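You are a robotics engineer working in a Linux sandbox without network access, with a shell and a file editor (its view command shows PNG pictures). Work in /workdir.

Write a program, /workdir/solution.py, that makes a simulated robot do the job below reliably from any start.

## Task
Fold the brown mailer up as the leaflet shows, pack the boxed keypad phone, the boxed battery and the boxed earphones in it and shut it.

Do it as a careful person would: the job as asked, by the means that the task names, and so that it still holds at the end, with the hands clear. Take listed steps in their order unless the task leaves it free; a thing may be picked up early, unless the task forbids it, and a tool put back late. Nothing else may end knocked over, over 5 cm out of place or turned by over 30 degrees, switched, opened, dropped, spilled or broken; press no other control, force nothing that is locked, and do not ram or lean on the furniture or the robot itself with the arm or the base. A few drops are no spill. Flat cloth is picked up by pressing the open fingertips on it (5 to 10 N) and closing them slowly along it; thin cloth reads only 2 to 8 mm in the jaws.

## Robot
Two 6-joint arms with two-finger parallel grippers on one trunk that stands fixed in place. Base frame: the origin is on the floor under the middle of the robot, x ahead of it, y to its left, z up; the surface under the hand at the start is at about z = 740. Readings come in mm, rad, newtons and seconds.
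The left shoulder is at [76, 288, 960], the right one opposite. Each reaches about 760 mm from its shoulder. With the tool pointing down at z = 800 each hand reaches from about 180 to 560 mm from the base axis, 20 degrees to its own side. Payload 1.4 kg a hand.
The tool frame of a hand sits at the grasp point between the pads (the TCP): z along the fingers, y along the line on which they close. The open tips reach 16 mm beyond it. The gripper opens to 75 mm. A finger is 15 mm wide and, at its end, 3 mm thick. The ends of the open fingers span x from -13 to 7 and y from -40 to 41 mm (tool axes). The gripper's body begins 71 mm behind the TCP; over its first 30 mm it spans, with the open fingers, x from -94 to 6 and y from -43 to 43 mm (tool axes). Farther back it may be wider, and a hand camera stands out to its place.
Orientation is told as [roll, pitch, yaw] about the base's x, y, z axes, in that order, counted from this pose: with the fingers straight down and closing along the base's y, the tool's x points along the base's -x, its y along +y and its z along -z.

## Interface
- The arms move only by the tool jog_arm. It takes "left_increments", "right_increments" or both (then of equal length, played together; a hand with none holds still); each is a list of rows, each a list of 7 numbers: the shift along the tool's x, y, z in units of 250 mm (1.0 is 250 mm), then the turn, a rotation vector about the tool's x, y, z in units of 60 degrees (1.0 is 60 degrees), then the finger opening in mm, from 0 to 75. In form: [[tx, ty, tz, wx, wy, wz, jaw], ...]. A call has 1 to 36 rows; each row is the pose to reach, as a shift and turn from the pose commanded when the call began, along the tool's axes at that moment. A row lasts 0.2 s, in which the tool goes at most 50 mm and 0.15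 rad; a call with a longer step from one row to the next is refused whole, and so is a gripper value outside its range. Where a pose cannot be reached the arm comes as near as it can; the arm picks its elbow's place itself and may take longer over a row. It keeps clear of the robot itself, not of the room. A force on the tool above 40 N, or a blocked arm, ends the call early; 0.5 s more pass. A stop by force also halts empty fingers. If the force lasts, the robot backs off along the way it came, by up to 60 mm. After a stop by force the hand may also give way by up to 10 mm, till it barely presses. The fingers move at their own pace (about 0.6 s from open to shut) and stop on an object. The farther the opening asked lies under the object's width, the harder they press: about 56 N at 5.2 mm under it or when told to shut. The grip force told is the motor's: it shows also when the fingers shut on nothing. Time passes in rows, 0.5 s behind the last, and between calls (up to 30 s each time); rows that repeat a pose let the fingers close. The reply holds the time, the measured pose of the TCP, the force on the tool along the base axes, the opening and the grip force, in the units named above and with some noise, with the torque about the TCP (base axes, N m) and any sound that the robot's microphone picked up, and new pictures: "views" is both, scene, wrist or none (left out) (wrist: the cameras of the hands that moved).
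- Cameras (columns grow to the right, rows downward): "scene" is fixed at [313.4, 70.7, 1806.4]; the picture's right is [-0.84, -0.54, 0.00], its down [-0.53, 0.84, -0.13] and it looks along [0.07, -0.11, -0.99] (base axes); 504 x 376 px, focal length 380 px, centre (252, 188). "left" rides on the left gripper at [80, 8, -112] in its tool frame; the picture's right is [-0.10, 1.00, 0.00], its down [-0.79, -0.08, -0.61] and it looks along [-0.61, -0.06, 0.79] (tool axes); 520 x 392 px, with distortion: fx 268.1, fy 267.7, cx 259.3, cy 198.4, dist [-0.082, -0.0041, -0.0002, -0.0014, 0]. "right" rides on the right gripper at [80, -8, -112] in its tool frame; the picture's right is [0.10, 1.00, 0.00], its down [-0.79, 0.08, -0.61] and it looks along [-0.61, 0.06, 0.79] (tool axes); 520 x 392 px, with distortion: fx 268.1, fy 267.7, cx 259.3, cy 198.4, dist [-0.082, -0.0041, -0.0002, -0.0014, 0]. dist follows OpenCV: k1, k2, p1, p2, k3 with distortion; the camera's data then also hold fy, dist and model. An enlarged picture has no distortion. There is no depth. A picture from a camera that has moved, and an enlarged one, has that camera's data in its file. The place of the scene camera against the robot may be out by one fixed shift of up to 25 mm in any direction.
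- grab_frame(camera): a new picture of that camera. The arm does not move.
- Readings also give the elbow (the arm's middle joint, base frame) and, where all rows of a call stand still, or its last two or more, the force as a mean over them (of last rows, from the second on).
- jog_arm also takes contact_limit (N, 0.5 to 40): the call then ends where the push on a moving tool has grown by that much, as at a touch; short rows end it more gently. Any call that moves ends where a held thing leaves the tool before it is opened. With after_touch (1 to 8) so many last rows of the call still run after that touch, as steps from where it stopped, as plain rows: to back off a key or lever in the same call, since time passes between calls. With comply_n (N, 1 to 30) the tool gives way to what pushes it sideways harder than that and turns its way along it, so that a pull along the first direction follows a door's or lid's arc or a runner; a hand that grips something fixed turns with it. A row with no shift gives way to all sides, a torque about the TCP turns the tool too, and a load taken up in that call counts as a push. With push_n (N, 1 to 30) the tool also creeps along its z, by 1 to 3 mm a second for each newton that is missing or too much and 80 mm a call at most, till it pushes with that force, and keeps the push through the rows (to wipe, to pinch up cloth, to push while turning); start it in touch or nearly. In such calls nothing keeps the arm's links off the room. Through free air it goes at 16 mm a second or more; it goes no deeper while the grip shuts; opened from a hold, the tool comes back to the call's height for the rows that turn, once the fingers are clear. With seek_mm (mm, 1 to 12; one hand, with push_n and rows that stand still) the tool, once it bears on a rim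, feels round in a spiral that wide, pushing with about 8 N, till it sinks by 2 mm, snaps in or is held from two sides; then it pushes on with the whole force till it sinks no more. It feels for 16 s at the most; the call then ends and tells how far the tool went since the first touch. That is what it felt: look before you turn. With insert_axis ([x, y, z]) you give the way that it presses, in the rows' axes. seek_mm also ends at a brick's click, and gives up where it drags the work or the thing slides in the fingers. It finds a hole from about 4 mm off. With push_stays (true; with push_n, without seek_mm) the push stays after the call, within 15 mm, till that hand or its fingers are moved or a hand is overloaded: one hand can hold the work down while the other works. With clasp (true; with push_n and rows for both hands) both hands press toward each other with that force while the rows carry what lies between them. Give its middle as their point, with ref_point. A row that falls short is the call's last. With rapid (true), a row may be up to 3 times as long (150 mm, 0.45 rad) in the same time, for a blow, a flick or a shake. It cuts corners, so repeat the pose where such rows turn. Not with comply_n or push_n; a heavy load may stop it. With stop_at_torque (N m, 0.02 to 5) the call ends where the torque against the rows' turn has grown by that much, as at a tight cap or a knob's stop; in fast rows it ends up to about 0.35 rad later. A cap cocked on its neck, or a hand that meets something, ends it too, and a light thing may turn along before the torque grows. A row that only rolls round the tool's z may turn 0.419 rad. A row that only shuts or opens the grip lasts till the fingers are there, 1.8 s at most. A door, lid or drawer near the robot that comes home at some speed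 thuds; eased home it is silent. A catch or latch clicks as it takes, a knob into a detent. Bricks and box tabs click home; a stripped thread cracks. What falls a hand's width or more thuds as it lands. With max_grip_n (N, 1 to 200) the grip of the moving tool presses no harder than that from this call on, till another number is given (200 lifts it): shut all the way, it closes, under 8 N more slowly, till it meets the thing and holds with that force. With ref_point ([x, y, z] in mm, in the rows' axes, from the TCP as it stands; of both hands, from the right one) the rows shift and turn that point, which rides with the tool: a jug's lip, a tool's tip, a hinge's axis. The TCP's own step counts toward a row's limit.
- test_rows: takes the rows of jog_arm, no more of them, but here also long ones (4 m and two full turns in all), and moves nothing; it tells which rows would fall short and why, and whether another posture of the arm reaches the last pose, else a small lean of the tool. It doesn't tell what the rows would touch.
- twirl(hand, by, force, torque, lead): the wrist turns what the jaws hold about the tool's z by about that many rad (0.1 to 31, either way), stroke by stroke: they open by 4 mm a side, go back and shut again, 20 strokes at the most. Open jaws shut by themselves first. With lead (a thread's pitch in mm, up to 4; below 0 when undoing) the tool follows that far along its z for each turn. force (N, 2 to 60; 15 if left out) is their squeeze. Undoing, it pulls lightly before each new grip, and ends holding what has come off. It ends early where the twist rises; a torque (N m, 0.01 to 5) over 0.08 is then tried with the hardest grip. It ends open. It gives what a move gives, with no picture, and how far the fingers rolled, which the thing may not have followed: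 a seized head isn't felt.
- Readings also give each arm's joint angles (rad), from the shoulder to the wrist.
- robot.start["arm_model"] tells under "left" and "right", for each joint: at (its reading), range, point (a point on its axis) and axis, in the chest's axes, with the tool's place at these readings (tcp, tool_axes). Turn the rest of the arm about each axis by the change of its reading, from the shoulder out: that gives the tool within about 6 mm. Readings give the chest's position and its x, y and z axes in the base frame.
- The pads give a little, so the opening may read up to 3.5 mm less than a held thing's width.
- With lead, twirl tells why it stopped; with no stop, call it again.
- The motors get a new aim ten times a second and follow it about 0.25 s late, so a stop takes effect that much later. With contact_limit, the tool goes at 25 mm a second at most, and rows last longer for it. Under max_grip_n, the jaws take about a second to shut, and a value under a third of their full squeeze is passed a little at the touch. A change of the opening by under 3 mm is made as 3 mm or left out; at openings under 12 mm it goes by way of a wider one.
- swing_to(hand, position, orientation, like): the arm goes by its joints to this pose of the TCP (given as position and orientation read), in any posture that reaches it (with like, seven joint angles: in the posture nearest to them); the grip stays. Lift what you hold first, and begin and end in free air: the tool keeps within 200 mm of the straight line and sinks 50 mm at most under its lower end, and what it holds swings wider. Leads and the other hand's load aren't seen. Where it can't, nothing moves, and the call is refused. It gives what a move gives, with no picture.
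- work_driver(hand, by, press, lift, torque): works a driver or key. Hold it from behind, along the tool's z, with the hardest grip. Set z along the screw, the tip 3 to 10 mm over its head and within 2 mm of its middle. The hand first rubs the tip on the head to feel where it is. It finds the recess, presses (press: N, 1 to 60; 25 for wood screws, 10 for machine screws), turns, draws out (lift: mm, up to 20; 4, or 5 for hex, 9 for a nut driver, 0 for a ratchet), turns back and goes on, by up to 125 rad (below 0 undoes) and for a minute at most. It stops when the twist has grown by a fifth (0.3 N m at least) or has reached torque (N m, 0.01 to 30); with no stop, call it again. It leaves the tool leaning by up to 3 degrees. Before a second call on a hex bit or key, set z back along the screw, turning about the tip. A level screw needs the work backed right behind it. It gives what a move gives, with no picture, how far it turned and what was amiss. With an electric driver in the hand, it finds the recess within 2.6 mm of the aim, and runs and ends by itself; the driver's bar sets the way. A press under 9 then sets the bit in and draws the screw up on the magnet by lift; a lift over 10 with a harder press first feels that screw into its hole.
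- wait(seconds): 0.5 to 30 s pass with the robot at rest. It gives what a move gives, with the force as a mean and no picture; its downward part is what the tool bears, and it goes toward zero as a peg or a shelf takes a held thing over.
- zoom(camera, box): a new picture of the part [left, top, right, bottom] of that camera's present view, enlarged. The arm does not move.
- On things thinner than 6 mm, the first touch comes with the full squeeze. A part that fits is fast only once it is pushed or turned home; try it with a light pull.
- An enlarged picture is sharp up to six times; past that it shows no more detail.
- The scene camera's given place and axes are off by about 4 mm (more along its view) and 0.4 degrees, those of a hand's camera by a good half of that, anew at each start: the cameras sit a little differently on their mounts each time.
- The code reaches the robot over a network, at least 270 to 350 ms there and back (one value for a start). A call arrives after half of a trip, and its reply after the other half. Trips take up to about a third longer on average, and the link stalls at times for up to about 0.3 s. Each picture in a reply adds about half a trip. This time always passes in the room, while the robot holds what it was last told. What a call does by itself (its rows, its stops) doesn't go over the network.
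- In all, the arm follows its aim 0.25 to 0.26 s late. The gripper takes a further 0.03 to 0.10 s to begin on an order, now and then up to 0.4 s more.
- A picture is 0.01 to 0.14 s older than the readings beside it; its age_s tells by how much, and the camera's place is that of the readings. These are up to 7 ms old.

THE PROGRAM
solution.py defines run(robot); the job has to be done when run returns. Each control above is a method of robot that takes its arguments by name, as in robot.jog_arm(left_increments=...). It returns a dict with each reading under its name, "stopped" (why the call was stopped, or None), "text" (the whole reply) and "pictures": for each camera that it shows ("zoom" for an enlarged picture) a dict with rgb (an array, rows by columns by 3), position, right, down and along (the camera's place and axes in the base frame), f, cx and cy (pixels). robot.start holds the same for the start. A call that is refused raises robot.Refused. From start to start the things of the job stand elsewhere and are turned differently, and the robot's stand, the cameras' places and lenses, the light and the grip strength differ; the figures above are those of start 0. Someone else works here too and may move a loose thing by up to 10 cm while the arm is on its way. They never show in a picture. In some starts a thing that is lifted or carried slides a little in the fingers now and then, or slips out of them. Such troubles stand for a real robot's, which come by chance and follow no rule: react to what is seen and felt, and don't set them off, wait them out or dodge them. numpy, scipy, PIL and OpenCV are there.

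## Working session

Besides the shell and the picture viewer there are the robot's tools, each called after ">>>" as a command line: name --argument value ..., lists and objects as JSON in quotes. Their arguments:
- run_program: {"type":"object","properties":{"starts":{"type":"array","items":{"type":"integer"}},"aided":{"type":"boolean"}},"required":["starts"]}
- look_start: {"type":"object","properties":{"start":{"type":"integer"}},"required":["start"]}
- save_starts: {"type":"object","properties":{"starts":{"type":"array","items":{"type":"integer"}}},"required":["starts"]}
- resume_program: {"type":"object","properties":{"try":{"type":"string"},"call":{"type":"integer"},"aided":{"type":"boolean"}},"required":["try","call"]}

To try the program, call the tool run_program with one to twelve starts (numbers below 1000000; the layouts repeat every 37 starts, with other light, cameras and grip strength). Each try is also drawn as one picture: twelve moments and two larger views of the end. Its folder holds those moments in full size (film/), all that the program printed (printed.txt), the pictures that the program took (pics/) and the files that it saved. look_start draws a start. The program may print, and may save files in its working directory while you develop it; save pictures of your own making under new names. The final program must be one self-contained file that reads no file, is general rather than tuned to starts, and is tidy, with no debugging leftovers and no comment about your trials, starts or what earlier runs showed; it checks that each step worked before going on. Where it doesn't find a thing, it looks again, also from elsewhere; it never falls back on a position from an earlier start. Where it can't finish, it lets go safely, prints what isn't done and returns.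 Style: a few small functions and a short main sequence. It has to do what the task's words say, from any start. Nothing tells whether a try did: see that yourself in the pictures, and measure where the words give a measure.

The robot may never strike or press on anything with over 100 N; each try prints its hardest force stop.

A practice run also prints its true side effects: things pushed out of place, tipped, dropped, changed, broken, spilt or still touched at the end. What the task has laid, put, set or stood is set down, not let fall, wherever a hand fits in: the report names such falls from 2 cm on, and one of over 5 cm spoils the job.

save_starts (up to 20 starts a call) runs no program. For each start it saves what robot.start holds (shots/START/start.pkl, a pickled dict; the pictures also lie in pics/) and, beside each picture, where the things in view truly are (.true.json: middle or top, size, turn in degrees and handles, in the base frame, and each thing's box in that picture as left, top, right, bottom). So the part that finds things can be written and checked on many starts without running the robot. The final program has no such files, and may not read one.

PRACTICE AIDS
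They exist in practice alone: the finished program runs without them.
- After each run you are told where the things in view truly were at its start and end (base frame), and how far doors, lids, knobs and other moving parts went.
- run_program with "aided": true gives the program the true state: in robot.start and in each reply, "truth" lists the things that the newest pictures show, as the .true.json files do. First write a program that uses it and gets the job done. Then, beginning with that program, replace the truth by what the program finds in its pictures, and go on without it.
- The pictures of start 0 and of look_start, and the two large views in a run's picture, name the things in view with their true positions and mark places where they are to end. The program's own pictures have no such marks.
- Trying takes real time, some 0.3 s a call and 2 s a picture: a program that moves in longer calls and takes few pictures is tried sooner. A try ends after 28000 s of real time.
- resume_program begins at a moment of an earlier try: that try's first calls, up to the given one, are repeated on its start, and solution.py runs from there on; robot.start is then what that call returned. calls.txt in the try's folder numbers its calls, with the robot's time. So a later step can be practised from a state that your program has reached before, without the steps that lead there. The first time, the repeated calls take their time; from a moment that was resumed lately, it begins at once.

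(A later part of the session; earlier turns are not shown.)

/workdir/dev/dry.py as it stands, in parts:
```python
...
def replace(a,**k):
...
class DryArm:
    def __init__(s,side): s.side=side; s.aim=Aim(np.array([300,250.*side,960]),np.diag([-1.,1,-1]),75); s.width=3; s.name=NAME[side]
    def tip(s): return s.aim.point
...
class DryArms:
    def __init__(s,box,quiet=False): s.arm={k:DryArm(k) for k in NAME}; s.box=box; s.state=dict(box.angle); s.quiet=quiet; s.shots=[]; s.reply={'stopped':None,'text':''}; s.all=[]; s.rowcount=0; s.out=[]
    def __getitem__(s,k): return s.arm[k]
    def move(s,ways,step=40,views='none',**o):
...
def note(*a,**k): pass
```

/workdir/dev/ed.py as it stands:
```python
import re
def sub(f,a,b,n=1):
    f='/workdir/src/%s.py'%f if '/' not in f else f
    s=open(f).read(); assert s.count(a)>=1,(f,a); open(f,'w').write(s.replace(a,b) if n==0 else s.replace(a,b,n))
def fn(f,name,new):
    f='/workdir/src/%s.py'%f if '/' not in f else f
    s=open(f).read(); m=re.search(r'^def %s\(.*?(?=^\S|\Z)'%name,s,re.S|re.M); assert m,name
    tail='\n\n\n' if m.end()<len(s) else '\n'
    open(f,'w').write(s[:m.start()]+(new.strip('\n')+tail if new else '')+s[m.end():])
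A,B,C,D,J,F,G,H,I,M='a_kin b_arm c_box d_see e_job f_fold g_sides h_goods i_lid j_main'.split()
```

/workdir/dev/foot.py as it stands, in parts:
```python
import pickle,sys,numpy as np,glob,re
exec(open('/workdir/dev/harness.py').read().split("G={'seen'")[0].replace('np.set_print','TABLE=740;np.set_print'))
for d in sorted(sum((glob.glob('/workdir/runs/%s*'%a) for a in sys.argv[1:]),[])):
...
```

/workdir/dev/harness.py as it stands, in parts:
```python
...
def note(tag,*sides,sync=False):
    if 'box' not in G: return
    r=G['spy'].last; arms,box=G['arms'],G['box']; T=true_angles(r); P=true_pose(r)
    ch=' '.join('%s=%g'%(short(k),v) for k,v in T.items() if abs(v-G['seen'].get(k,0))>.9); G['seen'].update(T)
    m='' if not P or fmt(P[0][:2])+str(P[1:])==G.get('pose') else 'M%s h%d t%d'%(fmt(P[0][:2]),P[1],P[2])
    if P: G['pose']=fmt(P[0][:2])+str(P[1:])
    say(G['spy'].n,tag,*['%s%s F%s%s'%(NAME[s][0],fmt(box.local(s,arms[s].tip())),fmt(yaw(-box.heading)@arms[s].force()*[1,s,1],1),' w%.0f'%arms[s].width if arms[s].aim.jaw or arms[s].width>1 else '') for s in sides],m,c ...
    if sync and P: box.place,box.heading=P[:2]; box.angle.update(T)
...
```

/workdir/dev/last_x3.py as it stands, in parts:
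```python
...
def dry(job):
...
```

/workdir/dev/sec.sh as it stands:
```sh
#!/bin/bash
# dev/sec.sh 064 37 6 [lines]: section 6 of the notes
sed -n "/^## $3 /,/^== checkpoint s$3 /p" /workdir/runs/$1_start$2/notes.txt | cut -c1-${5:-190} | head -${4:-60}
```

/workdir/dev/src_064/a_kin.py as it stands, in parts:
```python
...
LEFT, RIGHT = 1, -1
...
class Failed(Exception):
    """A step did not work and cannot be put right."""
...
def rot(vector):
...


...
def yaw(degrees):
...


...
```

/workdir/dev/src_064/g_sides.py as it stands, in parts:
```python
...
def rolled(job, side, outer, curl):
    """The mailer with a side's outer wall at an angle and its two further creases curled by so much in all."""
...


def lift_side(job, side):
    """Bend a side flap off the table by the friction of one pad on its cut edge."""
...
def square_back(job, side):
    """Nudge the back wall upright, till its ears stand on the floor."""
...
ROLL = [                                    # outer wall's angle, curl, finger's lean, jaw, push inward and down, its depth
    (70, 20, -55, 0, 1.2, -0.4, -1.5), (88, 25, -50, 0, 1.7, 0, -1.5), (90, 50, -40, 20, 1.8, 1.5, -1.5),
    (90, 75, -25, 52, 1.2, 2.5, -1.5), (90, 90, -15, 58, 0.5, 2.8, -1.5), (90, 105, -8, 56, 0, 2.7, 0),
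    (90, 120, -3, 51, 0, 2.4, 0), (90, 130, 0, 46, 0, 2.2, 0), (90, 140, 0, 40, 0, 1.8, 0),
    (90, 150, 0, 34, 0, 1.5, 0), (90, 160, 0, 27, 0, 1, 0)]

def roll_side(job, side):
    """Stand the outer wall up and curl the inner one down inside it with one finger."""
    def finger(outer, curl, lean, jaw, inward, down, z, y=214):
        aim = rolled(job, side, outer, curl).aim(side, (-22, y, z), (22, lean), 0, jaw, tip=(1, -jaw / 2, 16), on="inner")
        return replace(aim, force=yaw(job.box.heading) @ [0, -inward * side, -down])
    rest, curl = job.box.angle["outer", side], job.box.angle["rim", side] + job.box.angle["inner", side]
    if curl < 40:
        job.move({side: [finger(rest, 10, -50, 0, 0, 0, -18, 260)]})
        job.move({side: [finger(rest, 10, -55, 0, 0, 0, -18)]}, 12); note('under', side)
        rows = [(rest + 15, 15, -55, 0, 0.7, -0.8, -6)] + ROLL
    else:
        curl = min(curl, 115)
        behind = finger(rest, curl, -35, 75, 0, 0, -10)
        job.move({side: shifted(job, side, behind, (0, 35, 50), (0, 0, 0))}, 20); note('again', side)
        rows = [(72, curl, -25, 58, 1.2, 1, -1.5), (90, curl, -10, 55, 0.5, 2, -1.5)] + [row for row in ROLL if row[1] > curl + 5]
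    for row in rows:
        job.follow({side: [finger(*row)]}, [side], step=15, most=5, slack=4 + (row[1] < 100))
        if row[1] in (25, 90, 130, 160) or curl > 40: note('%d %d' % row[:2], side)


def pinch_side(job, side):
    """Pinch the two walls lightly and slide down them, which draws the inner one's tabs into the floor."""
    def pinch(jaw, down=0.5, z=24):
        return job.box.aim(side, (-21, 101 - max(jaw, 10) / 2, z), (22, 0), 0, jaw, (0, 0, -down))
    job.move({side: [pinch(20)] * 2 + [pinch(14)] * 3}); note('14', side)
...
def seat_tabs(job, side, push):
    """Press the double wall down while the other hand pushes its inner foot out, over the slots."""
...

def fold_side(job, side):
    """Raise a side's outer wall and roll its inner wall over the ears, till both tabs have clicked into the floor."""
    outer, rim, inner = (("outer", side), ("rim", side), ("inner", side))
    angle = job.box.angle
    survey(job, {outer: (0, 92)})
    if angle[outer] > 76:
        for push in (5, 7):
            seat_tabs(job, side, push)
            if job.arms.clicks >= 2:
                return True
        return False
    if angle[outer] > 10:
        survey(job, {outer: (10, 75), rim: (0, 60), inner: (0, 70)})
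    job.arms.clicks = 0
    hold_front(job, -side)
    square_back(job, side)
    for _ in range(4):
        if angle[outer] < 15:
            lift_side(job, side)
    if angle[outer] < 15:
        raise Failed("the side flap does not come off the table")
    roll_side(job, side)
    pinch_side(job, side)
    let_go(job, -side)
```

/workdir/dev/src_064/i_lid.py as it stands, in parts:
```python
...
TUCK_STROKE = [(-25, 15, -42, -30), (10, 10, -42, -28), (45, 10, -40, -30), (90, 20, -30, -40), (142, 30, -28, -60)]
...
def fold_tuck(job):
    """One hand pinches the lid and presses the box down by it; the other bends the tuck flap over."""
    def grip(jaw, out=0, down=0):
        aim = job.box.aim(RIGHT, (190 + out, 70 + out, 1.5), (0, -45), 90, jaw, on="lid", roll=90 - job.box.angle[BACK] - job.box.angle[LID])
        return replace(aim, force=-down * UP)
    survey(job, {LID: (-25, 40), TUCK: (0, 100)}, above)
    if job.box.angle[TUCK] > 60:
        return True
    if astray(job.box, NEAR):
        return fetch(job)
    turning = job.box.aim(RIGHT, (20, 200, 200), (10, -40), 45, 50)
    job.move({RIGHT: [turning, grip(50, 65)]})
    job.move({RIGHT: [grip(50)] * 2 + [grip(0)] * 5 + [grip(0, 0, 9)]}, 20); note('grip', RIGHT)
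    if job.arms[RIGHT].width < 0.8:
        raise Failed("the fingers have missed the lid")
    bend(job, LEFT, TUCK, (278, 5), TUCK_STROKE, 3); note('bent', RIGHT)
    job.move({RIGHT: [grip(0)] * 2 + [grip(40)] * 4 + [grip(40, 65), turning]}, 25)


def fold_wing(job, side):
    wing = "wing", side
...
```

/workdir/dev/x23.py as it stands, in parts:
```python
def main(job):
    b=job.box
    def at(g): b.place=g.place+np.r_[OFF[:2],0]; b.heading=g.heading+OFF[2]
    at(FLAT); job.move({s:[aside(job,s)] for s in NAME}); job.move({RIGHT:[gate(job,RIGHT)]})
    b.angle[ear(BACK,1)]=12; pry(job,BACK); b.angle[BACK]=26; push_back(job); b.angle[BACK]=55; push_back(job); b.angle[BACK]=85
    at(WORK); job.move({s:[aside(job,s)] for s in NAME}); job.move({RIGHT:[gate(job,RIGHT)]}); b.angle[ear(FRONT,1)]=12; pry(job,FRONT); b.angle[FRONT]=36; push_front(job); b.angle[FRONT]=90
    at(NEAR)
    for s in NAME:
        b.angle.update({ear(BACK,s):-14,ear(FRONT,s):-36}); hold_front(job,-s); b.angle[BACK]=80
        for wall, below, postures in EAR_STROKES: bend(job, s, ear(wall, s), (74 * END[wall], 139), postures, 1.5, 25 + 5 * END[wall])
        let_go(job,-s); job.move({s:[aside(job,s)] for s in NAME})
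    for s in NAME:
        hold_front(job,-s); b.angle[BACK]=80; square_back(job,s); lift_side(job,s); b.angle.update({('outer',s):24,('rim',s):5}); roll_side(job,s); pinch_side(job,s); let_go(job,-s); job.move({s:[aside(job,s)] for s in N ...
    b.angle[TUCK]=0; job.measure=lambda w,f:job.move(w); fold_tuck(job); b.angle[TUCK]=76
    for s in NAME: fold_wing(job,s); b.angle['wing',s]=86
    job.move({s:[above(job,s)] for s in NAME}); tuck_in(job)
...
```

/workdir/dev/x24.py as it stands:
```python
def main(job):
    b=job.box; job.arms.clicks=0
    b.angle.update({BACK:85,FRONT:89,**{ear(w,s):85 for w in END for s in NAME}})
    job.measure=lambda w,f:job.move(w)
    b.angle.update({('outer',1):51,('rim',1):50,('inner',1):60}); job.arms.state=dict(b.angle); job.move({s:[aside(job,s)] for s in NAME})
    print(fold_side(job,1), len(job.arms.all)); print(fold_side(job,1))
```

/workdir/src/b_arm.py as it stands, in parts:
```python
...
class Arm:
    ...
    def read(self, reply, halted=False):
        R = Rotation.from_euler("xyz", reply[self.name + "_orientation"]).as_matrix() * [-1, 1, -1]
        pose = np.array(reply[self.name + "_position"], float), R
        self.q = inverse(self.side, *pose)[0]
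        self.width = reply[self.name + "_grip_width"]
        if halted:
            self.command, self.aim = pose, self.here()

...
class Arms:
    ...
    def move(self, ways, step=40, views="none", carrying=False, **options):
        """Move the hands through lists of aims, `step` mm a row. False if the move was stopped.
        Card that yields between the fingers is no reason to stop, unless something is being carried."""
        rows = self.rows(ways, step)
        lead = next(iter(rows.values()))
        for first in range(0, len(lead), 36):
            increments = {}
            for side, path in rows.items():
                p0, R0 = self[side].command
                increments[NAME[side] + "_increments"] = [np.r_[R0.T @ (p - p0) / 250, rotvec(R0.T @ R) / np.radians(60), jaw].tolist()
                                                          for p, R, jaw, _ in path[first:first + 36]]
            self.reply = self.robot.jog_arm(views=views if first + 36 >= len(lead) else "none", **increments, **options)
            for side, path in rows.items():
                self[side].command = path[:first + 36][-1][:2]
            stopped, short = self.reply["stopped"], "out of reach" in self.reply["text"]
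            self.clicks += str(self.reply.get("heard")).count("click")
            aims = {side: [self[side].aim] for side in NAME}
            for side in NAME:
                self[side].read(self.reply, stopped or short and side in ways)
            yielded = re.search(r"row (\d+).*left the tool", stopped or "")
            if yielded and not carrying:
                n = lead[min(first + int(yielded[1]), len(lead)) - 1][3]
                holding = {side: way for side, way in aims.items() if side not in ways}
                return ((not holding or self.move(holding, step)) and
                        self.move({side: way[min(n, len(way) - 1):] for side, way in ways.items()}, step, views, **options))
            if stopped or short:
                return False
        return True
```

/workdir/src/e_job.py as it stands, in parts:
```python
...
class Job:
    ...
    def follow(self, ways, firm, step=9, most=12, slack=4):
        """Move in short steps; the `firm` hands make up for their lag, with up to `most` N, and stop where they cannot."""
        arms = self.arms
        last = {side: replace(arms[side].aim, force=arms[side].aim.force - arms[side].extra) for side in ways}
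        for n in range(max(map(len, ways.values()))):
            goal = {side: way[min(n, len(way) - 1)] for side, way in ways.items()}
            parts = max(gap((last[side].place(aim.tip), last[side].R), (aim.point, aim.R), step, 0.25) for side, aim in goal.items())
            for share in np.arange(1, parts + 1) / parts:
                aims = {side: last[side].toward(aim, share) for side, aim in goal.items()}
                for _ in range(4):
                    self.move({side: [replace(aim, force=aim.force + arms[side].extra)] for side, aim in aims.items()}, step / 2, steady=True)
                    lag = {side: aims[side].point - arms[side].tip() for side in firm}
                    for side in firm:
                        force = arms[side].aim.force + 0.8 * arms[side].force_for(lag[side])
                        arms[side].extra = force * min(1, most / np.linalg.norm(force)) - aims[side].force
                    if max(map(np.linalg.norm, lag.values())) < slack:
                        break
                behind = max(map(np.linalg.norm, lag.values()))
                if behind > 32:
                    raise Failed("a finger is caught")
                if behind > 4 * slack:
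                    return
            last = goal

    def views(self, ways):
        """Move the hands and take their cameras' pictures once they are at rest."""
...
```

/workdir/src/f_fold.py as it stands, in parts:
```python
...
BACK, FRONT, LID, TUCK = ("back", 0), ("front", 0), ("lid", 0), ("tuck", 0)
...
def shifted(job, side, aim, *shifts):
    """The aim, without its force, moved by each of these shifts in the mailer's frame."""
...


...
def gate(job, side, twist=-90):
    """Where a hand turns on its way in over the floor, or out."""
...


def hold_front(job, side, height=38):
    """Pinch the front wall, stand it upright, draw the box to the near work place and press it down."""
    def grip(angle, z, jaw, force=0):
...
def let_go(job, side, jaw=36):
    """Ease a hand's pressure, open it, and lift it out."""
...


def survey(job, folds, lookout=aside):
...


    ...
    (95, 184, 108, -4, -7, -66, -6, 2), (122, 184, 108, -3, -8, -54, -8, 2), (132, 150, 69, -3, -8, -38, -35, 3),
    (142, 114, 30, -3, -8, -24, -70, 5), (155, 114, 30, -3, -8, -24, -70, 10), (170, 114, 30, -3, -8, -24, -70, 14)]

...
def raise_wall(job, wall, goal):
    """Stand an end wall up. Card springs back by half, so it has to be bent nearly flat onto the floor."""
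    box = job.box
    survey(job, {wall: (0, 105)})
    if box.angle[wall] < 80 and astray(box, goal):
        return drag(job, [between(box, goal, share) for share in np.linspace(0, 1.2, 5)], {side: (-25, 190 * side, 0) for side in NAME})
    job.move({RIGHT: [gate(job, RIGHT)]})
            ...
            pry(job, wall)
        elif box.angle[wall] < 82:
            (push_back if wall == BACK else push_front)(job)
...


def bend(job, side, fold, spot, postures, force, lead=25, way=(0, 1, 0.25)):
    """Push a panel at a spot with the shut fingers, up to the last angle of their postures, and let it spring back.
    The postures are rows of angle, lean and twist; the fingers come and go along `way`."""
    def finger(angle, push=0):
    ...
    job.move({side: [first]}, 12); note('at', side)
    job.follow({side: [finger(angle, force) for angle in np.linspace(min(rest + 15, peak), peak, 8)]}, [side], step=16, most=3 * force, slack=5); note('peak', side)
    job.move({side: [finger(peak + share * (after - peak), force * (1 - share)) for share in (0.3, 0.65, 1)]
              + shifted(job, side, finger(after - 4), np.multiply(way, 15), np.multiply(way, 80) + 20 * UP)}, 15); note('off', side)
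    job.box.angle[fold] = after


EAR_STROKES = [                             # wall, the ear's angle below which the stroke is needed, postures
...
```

```bash
cd /workdir; for s in 42 68 71; do echo "-- $s"; dev/sec.sh 064 $s 11 40 170; done; dev/sec.sh 064 68 14 30 200;  dev/sec.sh 064 71 14 30 200; dev/sec.sh 064 42 14 30 200
```

```text
-- 42
-- 68
## 11 folding the tuck flap
459  see 388 (428.0 -3.9) -0.0 /(442 -8) 0 lid=0.4/0.3 tuc=1.1/-0.0
461 grip r(62 72 130) F(0.0 -0.5 -8.7) w2  
463 at l(82 5 211) F(-0.2 0.6 0.5)  
476 peak l(5 1 191) F(-1.9 0.6 -3.4) M(437 -10) h3 t0 tuc=77.7 wR=1.9 lid=1.2 bac=90.5
477 off l(24 84 228) F(-0.7 1.2 2.4) M(441 -8) h1 t0 lid=-0.1 tuc=59
477 bent r(60 71 130) F(0.2 -0.2 -8.6) w2  
479  see 467 (429.0 -3.6) 1.0 /(440 -8) 0 lid=-1.4/-0.6 tuc=66.9/59.0
   real 2598
== checkpoint s11 479 t=971
-- 71
## 11 folding the tuck flap
514  see 358 (426.2 -19.6) 0.5 /(428 -18) 1 lid=5.5/0.1 tuc=-9.2/-0.5
516 grip r(59 72 131) F(0.1 -0.7 -9.0) w2 M(430 -17) h1 t0 lid=2.4
518 at l(83 6 210) F(-0.1 0.1 0.1)  
531 peak l(1 2 194) F(-0.9 0.4 -3.9) M(427 -18) h3 t0 tuc=72.4 lid=3.7 bac=90.9
532 off l(17 86 228) F(-0.3 0.6 1.8) M(430 -16) h1 t0 lid=2.4 tuc=58.2
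532 bent r(57 71 131) F(0.3 -0.2 -8.8) w2  
534  see 306 (428.9 -18.8) 1.0 /(430 -16) 1 lid=4.1/1.5 tuc=58.2/58.1
536 grip r(60 72 130) F(0.3 -0.5 -8.6) w2 M(433 -17) h1 t0 lid=0.6
538 at l(40 5 215) F(-0.1 0.3 0.1)  
550 peak l(34 4 153) F(2.0 -1.6 -2.4) M(434 -16) h0 t0 tuc=138.3
551 off l(21 85 231) F(-0.2 0.3 1.3)  tuc=75.5
551 bent r(60 72 130) F(0.1 -0.5 -8.7) w2  
553  see 389 (432.9 -17.1) 0.5 /(434 -16) 0 lid=5.2/1.2 tuc=75.0/75.5
   real 3095
== checkpoint s11 553 t=1124
## 14 shutting the lid
531  see 471 (430.8 -3.4) 0.4 /(442 -8) 0 lid=-3.8/-1.3 tuc=64.0/58.8
535 stop r(64 20 11) F(0.4 -1.3 -0.1)  
536 stop r(65 23 -2) F(0.2 -0.9 -10.3)  
537 over l(35 -14 202) F(0.0 0.0 0.2) w49  tuc=61.4 lid=-0
542 -3 95 l(31 -16 182) F(-1.4 0.4 -2.3) w44 r(65 23 -1) F(0.3 -1.0 -10.4)  bac=91.2 lid=11.4
546 -3 108 l(30 -16 177) F(-0.3 -1.9 -7.6) w38 r(65 23 -1) F(0.3 -1.0 -10.4)  tuc=59.1 lid=14
552 10 113 l(8 -15 160) F(-0.5 -0.6 -1.1) w38 r(65 23 -1) F(0.3 -1.0 -10.4) M(410 -7) h1 t0 lid=12.1 tuc=58
557 25 113 l(-17 -14 140) F(-0.7 -0.2 -0.9) w40 r(65 23 -1) F(0.2 -1.0 -10.5) M(378 -10) h7 t0 
560 40 113 l(-30 -16 121) F(-0.5 -0.1 -0.5) w45 r(65 23 -1) F(0.2 -1.0 -10.5) M(359 -14) h13 t0 
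566 52 113 l(-41 -16 102) F(-0.8 0.2 -2.0) w45 r(65 23 -1) F(0.2 -1.0 -10.5) M(347 -17) h12 t0 lid=20.8
568 62 113 l(-45 -13 83) F(-0.5 0.5 -1.0) w45 r(65 23 -1) F(0.2 -1.0 -10.5)  lid=34.3 wR=86.9
576 74 113 l(-43 -19 72) F(-1.5 -1.7 -7.1) w45 r(65 23 -1) F(0.2 -1.0 -10.5) M(345 -18) h12 t0 lid=44.3 wR=87.9 wL=87.9
577 open l(-31 -1 60) F(-0.5 0.3 -0.6) w70 M(286 -20) h11 t22 lid=23 wR=86
578 pressed l(-41 12 26) F(-0.2 0.3 1.1) w70 M(250 -20) h0 t35 bac=89.1 lid=16.6 wL=86.3
579 up l(-50 149 255) F(-0.5 0.7 2.5) w70  
580  see 0 (508.8 11.6) -22.1 /(250 -20) 0 lid=91.0/None tuc=91.0/None
580 TROUBLE the mailer is not where it was @shut:1441 survey:883 measure:686 l(-166 132 135) F(-0.9 0.8 1.7) r(-7 234 140) F(0.5 0.1 0.2)  
590  see 0 (670.8 253.6) -25.6 /(251 -20) 0 
590 found 0 (670.8 253.6) -25.6 M(251 -20) h0 t36 
590 TROUBLE the mailer is not to be found @find_again:787 l(-396 -105 157) F(0.3 -0.0 2.7) r(-110 699 158) F(0.1 -0.1 1.5)  
600  see 0 (859.8 141.6) 6.9 /(251 -20) 0 
600 found 0 (859.8 141.6) 6.9  
600 TROUBLE the mailer is not to be found @find_again:787 l(-564 260 163) F(0.1 -0.3 -2.8) r(-642 397 161) F(-0.0 0.0 -1.0)  
610  see 0 (859.8 144.6) 6.9 /(251 -20) 0 
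610 found 0 (859.8 144.6) 6.9  
610 TROUBLE the mailer is not to be found @find_again:787 l(-565 257 160) F(0.0 -0.4 0.4) r(-643 399 162) F(0.1 0.1 -1.7)  
620  see 0 (859.8 144.6) 6.9 /(251 -20) 0 
620 found 0 (859.8 144.6) 6.9  
620 TROUBLE the mailer is not to be found @find_again:787 l(-563 256 160) F(0.0 -0.3 -0.3) r(-645 398 161) F(0.0 0.0 -0.8)  
## 14 shutting the lid
603  see 428 (432.3 -17.1) -0.3 /(434 -15) 0 lid=-1.7/-1.4 tuc=78.9/75.4
607 stop r(64 20 12) F(0.4 -0.4 0.2) M(434 -15) h0 t0 
608 stop r(63 24 -1) F(-0.1 -0.8 -10.6)  
609 over l(28 -14 195) F(0.1 -0.2 0.0) w52  
611 -1 95 l(26 -14 176) F(-0.1 0.4 -1.5) w45 r(63 24 -1) F(-0.0 -0.8 -10.6)  tuc=104.2 lid=2.9
613 -1 108 l(27 -14 168) F(0.6 0.4 -1.6) w38 r(63 24 -1) F(-0.1 -0.7 -10.7)  tuc=118.4 lid=1.6
615 10 113 l(10 -15 157) F(-0.7 1.2 -1.6) w37 r(63 23 -1) F(-0.3 -0.3 -10.5)  tuc=122.2 lid=6.6
623 25 113 l(-13 -15 145) F(-2.4 -0.2 -3.3) w40 r(63 23 -0) F(-0.3 -0.3 -10.5) M(432 -15) h0 t0 tuc=120.1 lid=17.9
627 40 113 l(-28 -17 123) F(-1.8 -0.4 -4.1) w46 r(63 23 -1) F(-0.3 -0.3 -10.4) M(431 -15) h0 t0 tuc=123.1 lid=30.6
629 52 113 l(-43 -17 101) F(-0.8 0.0 -3.7) w46 r(63 23 -1) F(-0.3 -0.3 -10.5)  tuc=120.4 lid=49 wR=88.1
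632 62 113 l(-47 -15 84) F(0.3 0.6 -2.6) w46 r(63 23 -1) F(-0.3 -0.3 -10.5)  tuc=118.6 lid=61.1
634 74 113 l(-47 -15 69) F(1.5 0.1 -3.5) w44 r(63 23 -1) F(-0.3 -0.3 -10.5)  tuc=120.1 lid=70.4
635 open l(-11 -12 78) F(-1.9 0.3 -3.4) w70 M(422 -13) h-2 t0 lid=78.5 tuc=99
636 pressed l(-12 -11 64) F(0.5 -0.7 -8.9) w70  lid=91.1 tuc=88.5
637 up l(-53 149 257) F(-0.3 0.2 1.6) w70  
638  see 588 (418.6 -12.6) -1.7 /(422 -13) -2 lid=86.6/None tuc=87.0/None
   real 3587
== checkpoint s14 638 t=1283
```

```bash
cd /workdir; python dev/tr.py 064:68 462 478 l tuc lid bac; python dev/tr.py 064:71 517 552 l tuc lid bac; python - <<'E'
import pickle
L=pickle.load(open('/workdir/runs/064_start68/log.pkl','rb'))
for r in L:
    if 463<=r['n']<=477: print(r['n'],r.get('left_force'),r.get('left_joint angles'),r.get('left_orientation'))
E
```

```text
462 943s  l(86 43 220) w0 tuc=-0.0 lid=-0.3 bac=89.6 M(442 -8) 0 
463 944s  l(84 4 213) w0 tuc=-0.0 lid=-0.2 bac=89.6 M(442 -8) 0 
464 946s  l(72 5 211) w0 tuc=6.6 lid=0.2 bac=89.6 M(442 -8) 0 
465 947s  l(72 5 215) w0 tuc=5.1 lid=0.3 bac=89.6 M(442 -8) 0 
466 948s  l(58 6 218) w0 tuc=10.5 lid=1.2 bac=89.6 M(440 -9) 1 
467 949s  l(52 6 217) w0 tuc=13.9 lid=1.6 bac=89.7 M(439 -9) 2 
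468 950s  l(49 6 217) w0 tuc=14.2 lid=1.7 bac=89.9 M(438 -9) 2 
469 952s  l(46 6 216) w0 tuc=17.7 lid=1.8 bac=90.1 M(438 -10) 2 
470 953s  l(44 6 215) w0 tuc=18.1 lid=1.8 bac=90.2 M(438 -10) 2 
471 954s  l(43 5 216) w0 tuc=18.1 lid=1.8 bac=90.3 M(438 -10) 2 
472 955s  l(41 6 215) w0 tuc=19.3 lid=1.8 bac=90.4 M(438 -10) 2 
473 956s  l(36 3 210) w0 tuc=29.0 lid=1.8 bac=90.5 M(437 -10) 3 
474 957s  l(29 2 205) w0 tuc=44.2 lid=1.8 bac=90.5 M(437 -10) 3 
475 958s  l(16 -1 202) w0 tuc=61.4 lid=1.7 bac=90.5 M(437 -10) 3 
476 959s  l(6 0 193) w0 tuc=77.7 lid=1.2 bac=90.5 M(437 -10) 3 
477 963s  l(27 84 230) w0 tuc=59.0 lid=-0.1 bac=90.0 M(441 -8) 1 
478 968s  l(27 83 230) w0 tuc=59.0 lid=-0.6 bac=None M(440 -8) 0 
517 1057s  l(87 42 222) w0 tuc=-0.5 lid=2.4 bac=89.7 M(430 -17) 1 
518 1059s  l(87 4 211) w0 tuc=-0.5 lid=2.4 bac=89.7 M(430 -17) 1 
519 1060s  l(70 3 208) w0 tuc=4.1 lid=2.6 bac=89.7 M(430 -17) 1 
520 1061s  l(70 2 216) w0 tuc=1.5 lid=2.6 bac=89.7 M(430 -17) 1 
521 1063s  l(60 3 219) w0 tuc=6.7 lid=3.1 bac=89.7 M(430 -17) 1 
522 1064s  l(53 3 218) w0 tuc=10.8 lid=3.6 bac=89.9 M(429 -18) 1 
523 1065s  l(49 3 217) w0 tuc=11.9 lid=3.7 bac=90.2 M(429 -18) 2 
524 1066s  l(46 3 217) w0 tuc=14.1 lid=4.0 bac=90.3 M(428 -18) 2 
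525 1068s  l(43 4 216) w0 tuc=14.3 lid=4.1 bac=90.5 M(428 -18) 2 
526 1069s  l(42 3 216) w0 tuc=14.0 lid=4.1 bac=90.7 M(427 -18) 2 
527 1070s  l(41 4 216) w0 tuc=14.0 lid=4.1 bac=90.8 M(427 -18) 3 
528 1071s  l(37 3 214) w0 tuc=19.6 lid=4.2 bac=90.9 M(427 -18) 3 
529 1072s  l(28 3 209) w0 tuc=35.4 lid=4.2 bac=90.9 M(427 -18) 3 
530 1073s  l(8 -2 200) w0 tuc=64.6 lid=4.0 bac=90.9 M(427 -18) 3 
531 1074s  l(5 -1 195) w0 tuc=72.4 lid=3.7 bac=90.9 M(427 -18) 3 
532 1078s  l(21 83 229) w0 tuc=58.2 lid=2.4 bac=90.4 M(430 -16) 1 
533 1083s  l(22 83 230) w0 tuc=58.1 lid=1.5 bac=None M(430 -16) 1 
534 1086s  l(-48 147 258) w0 tuc=58.1 lid=1.5 bac=None M(430 -16) 1 
535 1091s  l(-48 147 258) w0 tuc=58.1 lid=1.5 bac=90.4 M(430 -16) 1 
536 1096s  l(-48 147 258) w0 tuc=57.9 lid=0.6 bac=90.1 M(433 -17) 1 
537 1098s  l(48 42 227) w0 tuc=57.9 lid=0.6 bac=90.1 M(433 -17) 1 
538 1100s  l(47 4 216) w0 tuc=57.9 lid=0.7 bac=90.1 M(433 -17) 1 
539 1101s  l(36 5 200) w0 tuc=65.4 lid=0.7 bac=90.1 M(433 -17) 1 
540 1102s  l(37 5 202) w0 tuc=63.5 lid=0.8 bac=90.1 M(433 -17) 1 
541 1103s  l(36 5 204) w0 tuc=59.9 lid=0.8 bac=90.1 M(433 -17) 1 
542 1104s  l(27 5 197) w0 tuc=74.1 lid=0.8 bac=90.1 M(433 -17) 1 
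543 1106s  l(26 4 190) w0 tuc=83.5 lid=0.9 bac=90.1 M(433 -17) 1 
544 1107s  l(25 4 185) w0 tuc=90.6 lid=0.9 bac=90.1 M(433 -17) 1 
545 1108s  l(26 4 177) w0 tuc=100.7 lid=0.9 bac=90.1 M(433 -17) 1 
546 1109s  l(28 3 171) w0 tuc=110.8 lid=0.9 bac=90.1 M(433 -17) 1 
547 1110s  l(31 4 165) w0 tuc=119.3 lid=0.9 bac=90.0 M(433 -17) 1 
548 1111s  l(35 3 160) w0 tuc=128.6 lid=0.9 bac=90.0 M(434 -17) 1 
549 1112s  l(39 3 155) w0 tuc=137.4 lid=0.9 bac=89.9 M(434 -16) 1 
550 1113s  l(39 2 155) w0 tuc=138.3 lid=0.9 bac=89.8 M(434 -16) 0 
551 1116s  l(27 84 232) w0 tuc=75.5 lid=0.9 bac=89.8 M(434 -16) 0 
552 1121s  l(27 84 232) w0 tuc=75.5 lid=1.2 bac=None M(434 -16) 0 
463 [7.1, -3.6, 2.2] [0.422, 0.723, 0.0, 1.035, 0.735, 1.044, 0.017] [-0.539, -0.641, -0.405]
464 [6.7, -2.2, 1.3] [0.426, 0.716, 0.0, 1.044, 0.773, 1.031, 0.028] [-0.555, -0.594, -0.398]
465 [-0.5, 0.4, -1.0] [0.426, 0.712, 0.0, 1.035, 0.785, 1.031, 0.03] [-0.557, -0.593, -0.395]
466 [7.0, -0.5, 0.6] [0.428, 0.703, 0.0, 1.031, 0.838, 1.007, 0.038] [-0.583, -0.546, -0.389]
467 [6.4, -1.1, 1.3] [0.443, 0.649, 0.0, 1.122, 0.782, 1.044, 0.035] [-0.548, -0.573, -0.407]
468 [2.5, -0.7, -1.2] [0.445, 0.642, 0.0, 1.133, 0.778, 1.04, 0.033] [-0.55, -0.571, -0.412]
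469 [6.9, 0.3, 1.5] [0.468, 0.578, 0.0, 1.236, 0.698, 1.1, 0.016] [-0.482, -0.625, -0.452]
470 [-3.4, 3.2, -0.8] [0.471, 0.578, 0.0, 1.234, 0.707, 1.101, 0.014] [-0.478, -0.616, -0.456]
471 [10.5, -2.5, 3.7] [0.473, 0.576, 0.0, 1.237, 0.703, 1.101, 0.014] [-0.48, -0.618, -0.455]
472 [4.8, 2.5, 3.7] [0.473, 0.576, 0.0, 1.239, 0.71, 1.1, 0.016] [-0.48, -0.609, -0.457]
473 [3.2, 2.9, 4.9] [0.525, 0.508, 0.0, 1.346, 0.623, 1.215, -0.03] [-0.333, -0.675, -0.56]
474 [6.6, 1.3, 5.3] [0.532, 0.508, 0.0, 1.36, 0.627, 1.211, -0.026] [-0.34, -0.654, -0.564]
475 [1.0, 2.1, 4.8] [0.545, 0.51, 0.0, 1.363, 0.658, 1.19, -0.026] [-0.361, -0.62, -0.574]
476 [2.0, -0.4, 3.4] [0.546, 0.52, 0.0, 1.37, 0.684, 1.175, -0.026] [-0.38, -0.576, -0.576]
477 [-4.0, 0.6, -3.1] [0.374, 0.382, 0.0, 1.417, 0.782, 1.157, -0.197] [-0.288, -0.628, -0.599]
```

```bash
cd /workdir/dev; cat > /tmp/e.py <<'E'
from ed import *
sub(J,'''"""Move in short steps; the `firm` hands make up for their lag, with up to `most` N, and stop where they cannot."""''',
'''"""Move in short steps; the `firm` hands make up for their lag, with up to `most` N, and stop where they cannot.
        True if they have arrived."""''')
sub(J,'''                    return
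            last = goal
''','''                    return False
            last = goal
        return behind < 1.5 * slack
''')
sub(F,"(170, 114, 30, -3, -8, -24, -70, 14)]","(170, 114, 30, -3, -8, -24, -70, 17)]")
sub(F,"elif box.angle[wall] < 82:","elif box.angle[wall] < (85 if wall == BACK else 82):")
sub(F,'''the fingers come and go along `way`."""''','''the fingers come and go along `way`. True if it got there."""''')
sub(F,"    job.follow({side: [finger(angle, force) for angle in np.linspace(min(rest + 15, peak), peak, 8)]}, [side], step=16, most=3 * force, slack=5); note('peak', side)",
"""    way_over = [finger(angle, force) for angle in np.linspace(min(rest + 15, peak), peak, 8)]
    reached = job.follow({side: way_over}, [side], step=16, most=3 * force, slack=5); note('peak %s' % reached, side)""")
sub(F,"    job.box.angle[fold] = after\n","    job.box.angle[fold] = after\n    return reached\n")
sub(I,'''    if job.box.angle[TUCK] > 60:
        return True
''','')
sub(I,"    bend(job, LEFT, TUCK, (278, 5), TUCK_STROKE, 3); note('bent', RIGHT)","    reached = bend(job, LEFT, TUCK, (278, 5), TUCK_STROKE, 3.5); note('bent', RIGHT)")
sub(I,"[grip(40, 65), turning]}, 25)\n","[grip(40, 65), turning]}, 25)\n    survey(job, {LID: (-25, 40), TUCK: (0, 100)}, above)\n    return job.box.angle[TUCK] > (62 if reached else 76)\n")
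fn(G,'roll_side','''
def roll_side(job, side):
    """Stand the outer wall up and curl the inner one down inside it with one finger.
    A wall that is already curled is stood up by the other finger."""
    def finger(outer, curl, lean, jaw, inward, down, z, y=214):
        aim = rolled(job, side, outer, curl).aim(side, (-22, y, z), (22, lean), 0, jaw, tip=(1, -jaw / 2, 16), on="inner")
        return replace(aim, force=yaw(job.box.heading) @ [0, -inward * side, -down])

    def behind(outer, push=0, off=0):
        lean = np.interp(outer, [50, 92], [-56, -25])
        return rolled(job, side, outer, curl).aim(side, (-22, 146, -off), (22, lean), 0, 75, (0, 0, push), (1, 37.5, 16), "outer")
    rest, curl = job.box.angle["outer", side], job.box.angle["rim", side] + job.box.angle["inner", side]
    if curl < 40:
        job.move({side: [finger(rest, 10, -50, 0, 0, 0, -18, 260)]})
        job.move({side: [finger(rest, 10, -55, 0, 0, 0, -18)]}, 12); note('under', side)
        rows = [(rest + 15, 15, -55, 0, 0.7, -0.8, -6)] + ROLL
    else:
        job.move({side: shifted(job, side, behind(rest, off=12), (0, 60, 60), (0, 25, 15), (0, 0, 0))}, 20); note('again', side)
        job.follow({side: [behind(angle, 1.5) for angle in np.linspace(rest, 92, 4)]}, [side], step=15, most=5); note('stood', side)
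        rows = [row for row in ROLL if row[1] >= min(curl - 10, 105)]
    for row in rows:
        job.follow({side: [finger(*row)]}, [side], step=15, most=5, slack=4 + (row[1] < 100))
        if row[1] in (25, 90, 130, 160) or curl > 40: note('%d %d' % row[:2], side)
''')
fn(G,'pinch_side','''
def pinch(job, side, jaw, down=0.5, z=22):
    return job.box.aim(side, (-21, 101 - max(jaw, 11) / 2, z), (22, 0), 0, jaw, (0, 0, -down))


def ease_in(job, side):
    """The jaws cannot open slowly, so the soft wrist wedges the double wall between them and eases off as they press down."""
    def wedge(force, down):
        about = yaw(job.box.heading) @ [side, 0, 0]
        aim = job.box.aim(side, (-21, 90.2, 20), (22, 0), 0, 13, (0, 0, -down), (1, -6.5, 16))
        return replace(aim, R=rot(about * np.radians(4 + 0.116 * force)) @ aim.R, torque=45 * force * about)
    for force in (16, 24, 32, 40):
        job.move({side: [wedge(force - 4, 0.15 * force)] + [wedge(force, 0.15 * force)] * 2}); note('wedge%d' % force, side)
        if job.arms[side].squeeze > 24 or job.arms.clicks >= 2:
            break
    job.move({side: [wedge(less, 11) for less in np.arange(force, 11, -3)]}); note('ease12', side)
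    job.move({side: [wedge(less, 11) for less in np.arange(11, 3, -1.5)]}); note('ease4', side)
    job.move({side: [wedge(less, 11) for less in np.arange(3, -9, -1.5)]}); note('ease-8', side)


def slide_in(job, side):
    """Pinch the double wall hard, slacken the grip and slide down."""
    job.move({side: [pinch(job, side, 0)] * 5}); note('hard', side)
    job.move({side: [pinch(job, side, 0, 2)] * 5}, max_grip_n=8); note('shut', side)
    job.move({side: [pinch(job, side, 0, 18)] * 3}); note('slid', side)


def lock_side(job, side):
    """Pinch the double wall, so that the inner foot slides out to the slots, and work its tabs into them."""
    job.move({side: [pinch(job, side, 20)] * 2 + [pinch(job, side, 14)] * 3}); note('14', side)
    for work in (ease_in, slide_in, ease_in) if int(job.table.middle.sum() / 8 + job.table.heading + (side > 0)) % 3 else (slide_in, ease_in, slide_in):
        if job.arms.clicks >= 2:
            break
        job.move({side: [pinch(job, side, 7)] * 4}); note('7', side)
        job.move({side: [pinch(job, side, 13)] * 3}); note('13', side)
        work(job, side)
        job.move({side: [pinch(job, side, job.arms[side].aim.jaw, 1)] * 2 + [pinch(job, side, 14)] * 4}, max_grip_n=200); note('eased', side)
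    job.move({side: [pinch(job, side, 20)] * 3 + [pinch(job, side, 20, 0, 90)]}); note('up', side)
    job.box.angle.update({("outer", side): 90, ("rim", side): 80, ("inner", side): 99, BACK: 87, FRONT: 88})
''')
fn(G,'seat_tabs','''
def press_rim(job, side):
    """Press the double wall down by its rim."""
    def rim(z, down=0):
        return job.box.aim(side, (-12, 81, z), (22, -52), 0, 0, (0, 0, -down))
    job.move({side: [gate(job, side, 0), rim(90)]})
    job.move({side: [rim(73), rim(66, 1), rim(65, 14), rim(65, 14), rim(65, 14)]}, 10); note('on', side)
    job.move({side: [rim(67), rim(95), gate(job, side, 0)]})
''')
fn(G,'fold_side','''
def fold_side(job, side):
    """Raise a side's outer wall and roll its inner wall over the ears, till both tabs have clicked into the floor."""
    outer, rim, inner = (("outer", side), ("rim", side), ("inner", side))
    angle = job.box.angle
    survey(job, {outer: (0, 92)})
    if angle[outer] > 76:
        press_rim(job, side)
        if job.arms.clicks >= 2:
            return True
        hold_front(job, -side)
        job.move({side: [gate(job, side, 0)] + [replace(pinch(job, side, 20, 0, z), jaw=36) for z in (90, 22)]}, 20); note('astride', side)
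    else:
        if angle[outer] > 10:
            survey(job, {outer: (10, 75), rim: (0, 60), inner: (0, 70)})
        job.arms.clicks = 0
        hold_front(job, -side)
        square_back(job, side)
        for _ in range(4):
            if angle[outer] < 15:
                lift_side(job, side)
        if angle[outer] < 15:
            raise Failed("the side flap does not come off the table")
        roll_side(job, side)
    lock_side(job, side)
    let_go(job, -side)
''')
sub(B,'''        self.width = reply[self.name + "_grip_width"]''','''        self.width, self.squeeze = reply[self.name + "_grip_width"], reply[self.name + "_grip_force"]''')
sub('/workdir/dev/harness.py',"' w%.0f'%arms[s].width if","' w%.1f g%.0f'%(arms[s].width,arms[s].squeeze) if")
sub('/workdir/dev/x23.py',"pinch_side(job,s)","lock_side(job,s)")
sub('/workdir/dev/x23.py',"seat_tabs(job,s,5)","press_rim(job,s)")
sub('/workdir/dev/dry.py',"s.width=3;","s.width=3; s.squeeze=0;")
sub('/workdir/dev/dry.py',"s.rowcount=0;","s.rowcount=0; s.clicks=0;")
E
PYTHONPATH=. python /tmp/e.py; cat clear.py | head -80; cat x24.py
```

```text
# offline clearance model; exec'd after the src files
from scipy.ndimage import distance_transform_edt as _edt
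_F={}
for _k,_o in OUTLINES.items():
    _m=np.zeros((1200,1400),'u1'); cv2.fillPoly(_m,[np.round((_o+[300,300])*2*16).astype('i4')],1,8,4); _F[_k]=(_edt(1-_m)/2).astype('f4')
def _cloud():
    C={}
    P=[]
    for z in np.r_[16:-20:-2.,-20:-58:-3.]:
        xb=np.interp(z,[-58,-47,-35,-20,0,16],[-94,-92,-55,-37,-17,-4.5]); th=np.interp(z,[-58,-55,-20,0,16],[24,24,10,5,2.5])
        for x in np.linspace(xb,7,max(4,int((7-xb)/4))): P+=[(x,0,z),(x,th,z)]
        for y in np.linspace(0,th,max(2,int(th/3))): P+=[(xb,y,z),(7,y,z)]
    P=np.array(P); C['tip']=P[P[:,2]>=8]; C['fing']=P[P[:,2]<8]
    g=np.mgrid[-94:7.1:20j,-45:45:19j,-85:-60:6j].reshape(3,-1).T
    C['body']=g[(abs(g[:,0]+43.5)>50)|(abs(g[:,1])>44)|(g[:,2]>-61)]
    a=np.linspace(0,2*np.pi,28,endpoint=False)
    C['motor']=np.array([(-44+30*np.cos(t),30*np.sin(t),z) for t in a for z in np.arange(-200,-85,6.)])
    C['cam']=np.r_[[(x,y,-121+z) for x in np.arange(-14,70,4.) for y in(-7,7) for z in(-6,6)],np.mgrid[66:96:7j,-18:18:7j,-136:-106:7j].reshape(3,-1).T]
    return C
CLOUD=_cloud()
def links(side,q):
    P=np.array([[60,300,919],[80,300,960],[80,300,1224],[20,300,1469],[-19.5,300,1543],[20,264.7,1543.]])*[1,side,1]
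    A=np.array([[0,0,-side],[0,1,0],[0,1,0],[0,1,0],[-side,0,0],[0,1,0.]]); R=np.eye(3); p=np.zeros(3); out=[]
    for i,r in enumerate(rot(A*q[:,None])):
        p=p+R@(P[i]-r@P[i]); R=R@r; out.append((R,R@P[i]+p))
    t,T=forward(side,q)[:2]; return out+[(T,t)]
CAPS=[(1,(0,0,0),(0,0,264),36),(2,(0,-20,0),(0,20,0),38),(2,(-58,0,40),(-60,0,230),32),(3,(0,-15,0),(0,15,0),34),(3,(-50,0,20),(-50,0,74),28),(3,(-65,0,74),(-20,0,74),30),
 (5,(0,50,0),(0,-35,0),31),(6,(-80,-32,-72),(-80,32,-72),16),(6,(-44,-32,-72),(-44,32,-72),16),(6,(-7,-32,-72),(-7,32,-72),16),(6,(-80,0,-95),(-80,0,-85),18),(6,(0,0,-121),(78,0,-121),8),(6,(80,0,-121),(80,0,-120),15),
 (7,(0,1,12),(-3,10,-55),5),(7,(-5,2,10),(-50,12,-42),6),(7,(-85,12,-56),(-3,12,-56),12)]
def caps(s,q,jaw):
    L=links(s,q); A=[];B=[];r=[];idx=[]
    for k,(l,a,b,rad) in enumerate(CAPS):
        for sg in ((1,-1) if l==7 else (s if l<6 else 1,)):
            R,p=L[min(l,6)]; f=lambda v:R@(np.array([v[0],sg*(v[1]+(jaw/2 if l==7 else 0)),v[2]]))+p
            A.append(f(a));B.append(f(b));r.append(rad);idx.append(k)
    return np.array(A),np.array(B),np.array(r),idx
def segdist(A,B,C,D):
    u=(B-A)[:,None];v=(D-C)[None];w=A[:,None]-C[None]
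    a=(u*u).sum(-1);b=(u*v).sum(-1);c=(v*v).sum(-1);d=(u*w).sum(-1);e=(v*w).sum(-1)
    s=np.clip((b*e-c*d)/(a*c-b*b+1e-6),0,1);t=np.clip((b*s+e)/c,0,1);s=np.clip((b*t-d)/a,0,1)
    return np.linalg.norm(w+s[...,None]*u-t[...,None]*v,axis=-1)
def armgap(ql,qr,jl,jr):
    A,B,r,i=caps(1,ql,jl);E,F,s,j=caps(-1,qr,jr);d=segdist(A,B,E,F)-r[:,None]-s[None]
    k=np.unravel_index(d.argmin(),d.shape);return d.min(),i[k[0]],j[k[1]]
def trunk(side,q,jaw):
    A,B,r,i=caps(side,q,jaw); P=A[4:]+(B-A)[4:]*np.linspace(0,1,6)[:,None,None]
    return (np.hypot(np.maximum(P[...,0]-163,0),np.maximum(P[...,2]-875,0))-r[4:]).min()
def q_true(side,a): return inverse(side,a.place((0,0,0)),a.R)
def q_cmd(side,a):
    q,m=q_true(side,a); p,R,P,A=forward(side,q); dq=np.cross(A,a.point-P)@np.array(a.force,float)/STIFFNESS
    q=q+dq; return q,min(m,*(q-LOW),*(HIGH-q)),abs(dq).max()
def short(k): return ''.join(w[0] for w in k[0].split())+{0:k[0][1:3],1:'L',-1:'R'}[k[1]]
_C={}
def clearance(box,side,a,arm=True):
    """{(part,panel):distance}"""
    X=[];lab=[];rad=[];p=a.place((0,0,0))
    for n,P in CLOUD.items():
        if n in('tip','fing'): P=P+[0,a.jaw/2,0]; P=np.r_[P,P*[1,-1,1]]
        X.append(P@a.R.T+p); lab.append(n); rad.append(np.zeros(len(P)))
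    if arm:
        A,B,r,i=caps(side,q_true(side,a)[0],0); t=np.linspace(0,1,12)[:,None,None]
        X.append((A[:7]+(B-A)[:7]*t).reshape(-1,3)); lab.append('arm'); rad.append(np.tile(r[:7],12))
    ends=np.r_[0,np.cumsum([len(x) for x in X])[:-1]]; X=(np.concatenate(X)-box.place)@yaw(box.heading); rad=np.concatenate(rad)
    out={(n,'table'):d for n,d in zip(lab,np.minimum.reduceat(X[:,2]-rad,ends))}
    key=tuple(box.angle.values())
    if _C.get('k')!=key: _C.update(k=key,F={k:box.frame(*k) for k in OUTLINES})
    FR=_C['F']
    for k in OUTLINES:
        R,p=FR[k]; Y=(X-p)@R; I=np.clip(np.round((Y[:,:2]+300)*2).astype(int),0,[1399,1199])
        d2=_F[k][I[:,1],I[:,0]]; d=np.hypot(d2,np.maximum(abs(Y[:,2]-1.5)-1.5,0))-rad
        for n,v,s,e in zip(lab,np.minimum.reduceat(d,ends),ends,np.r_[ends[1:],len(d)]):
            if v<1.5 and n!='arm':
                groups=[np.arange(s,e)]
                if n in('tip','fing'):
                    a1,a2=len(CLOUD['tip']),len(CLOUD['fing']); groups=[np.r_[j*a1:(j+1)*a1,2*a1+j*a2:2*a1+(j+1)*a2] for j in (0,1)]
                    if a.jaw<1: groups=[np.concatenate(groups)]
                for g in groups:
                    w=Y[g,2][d2[g]==0]-1.5
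                    if len(w) and d[g[(g>=s)&(g<e)]].min()<1.5: v=min(v,-min(w.max(),-w.min())-1.5)
            out[n,short(k)]=v
def main(job):
    b=job.box; job.arms.clicks=0
    b.angle.update({BACK:85,FRONT:89,**{ear(w,s):85 for w in END for s in NAME}})
    job.measure=lambda w,f:job.move(w)
    b.angle.update({('outer',1):51,('rim',1):50,('inner',1):60}); job.arms.state=dict(b.angle); job.move({s:[aside(job,s)] for s in NAME})
    print(fold_side(job,1), len(job.arms.all)); print(fold_side(job,1))
```

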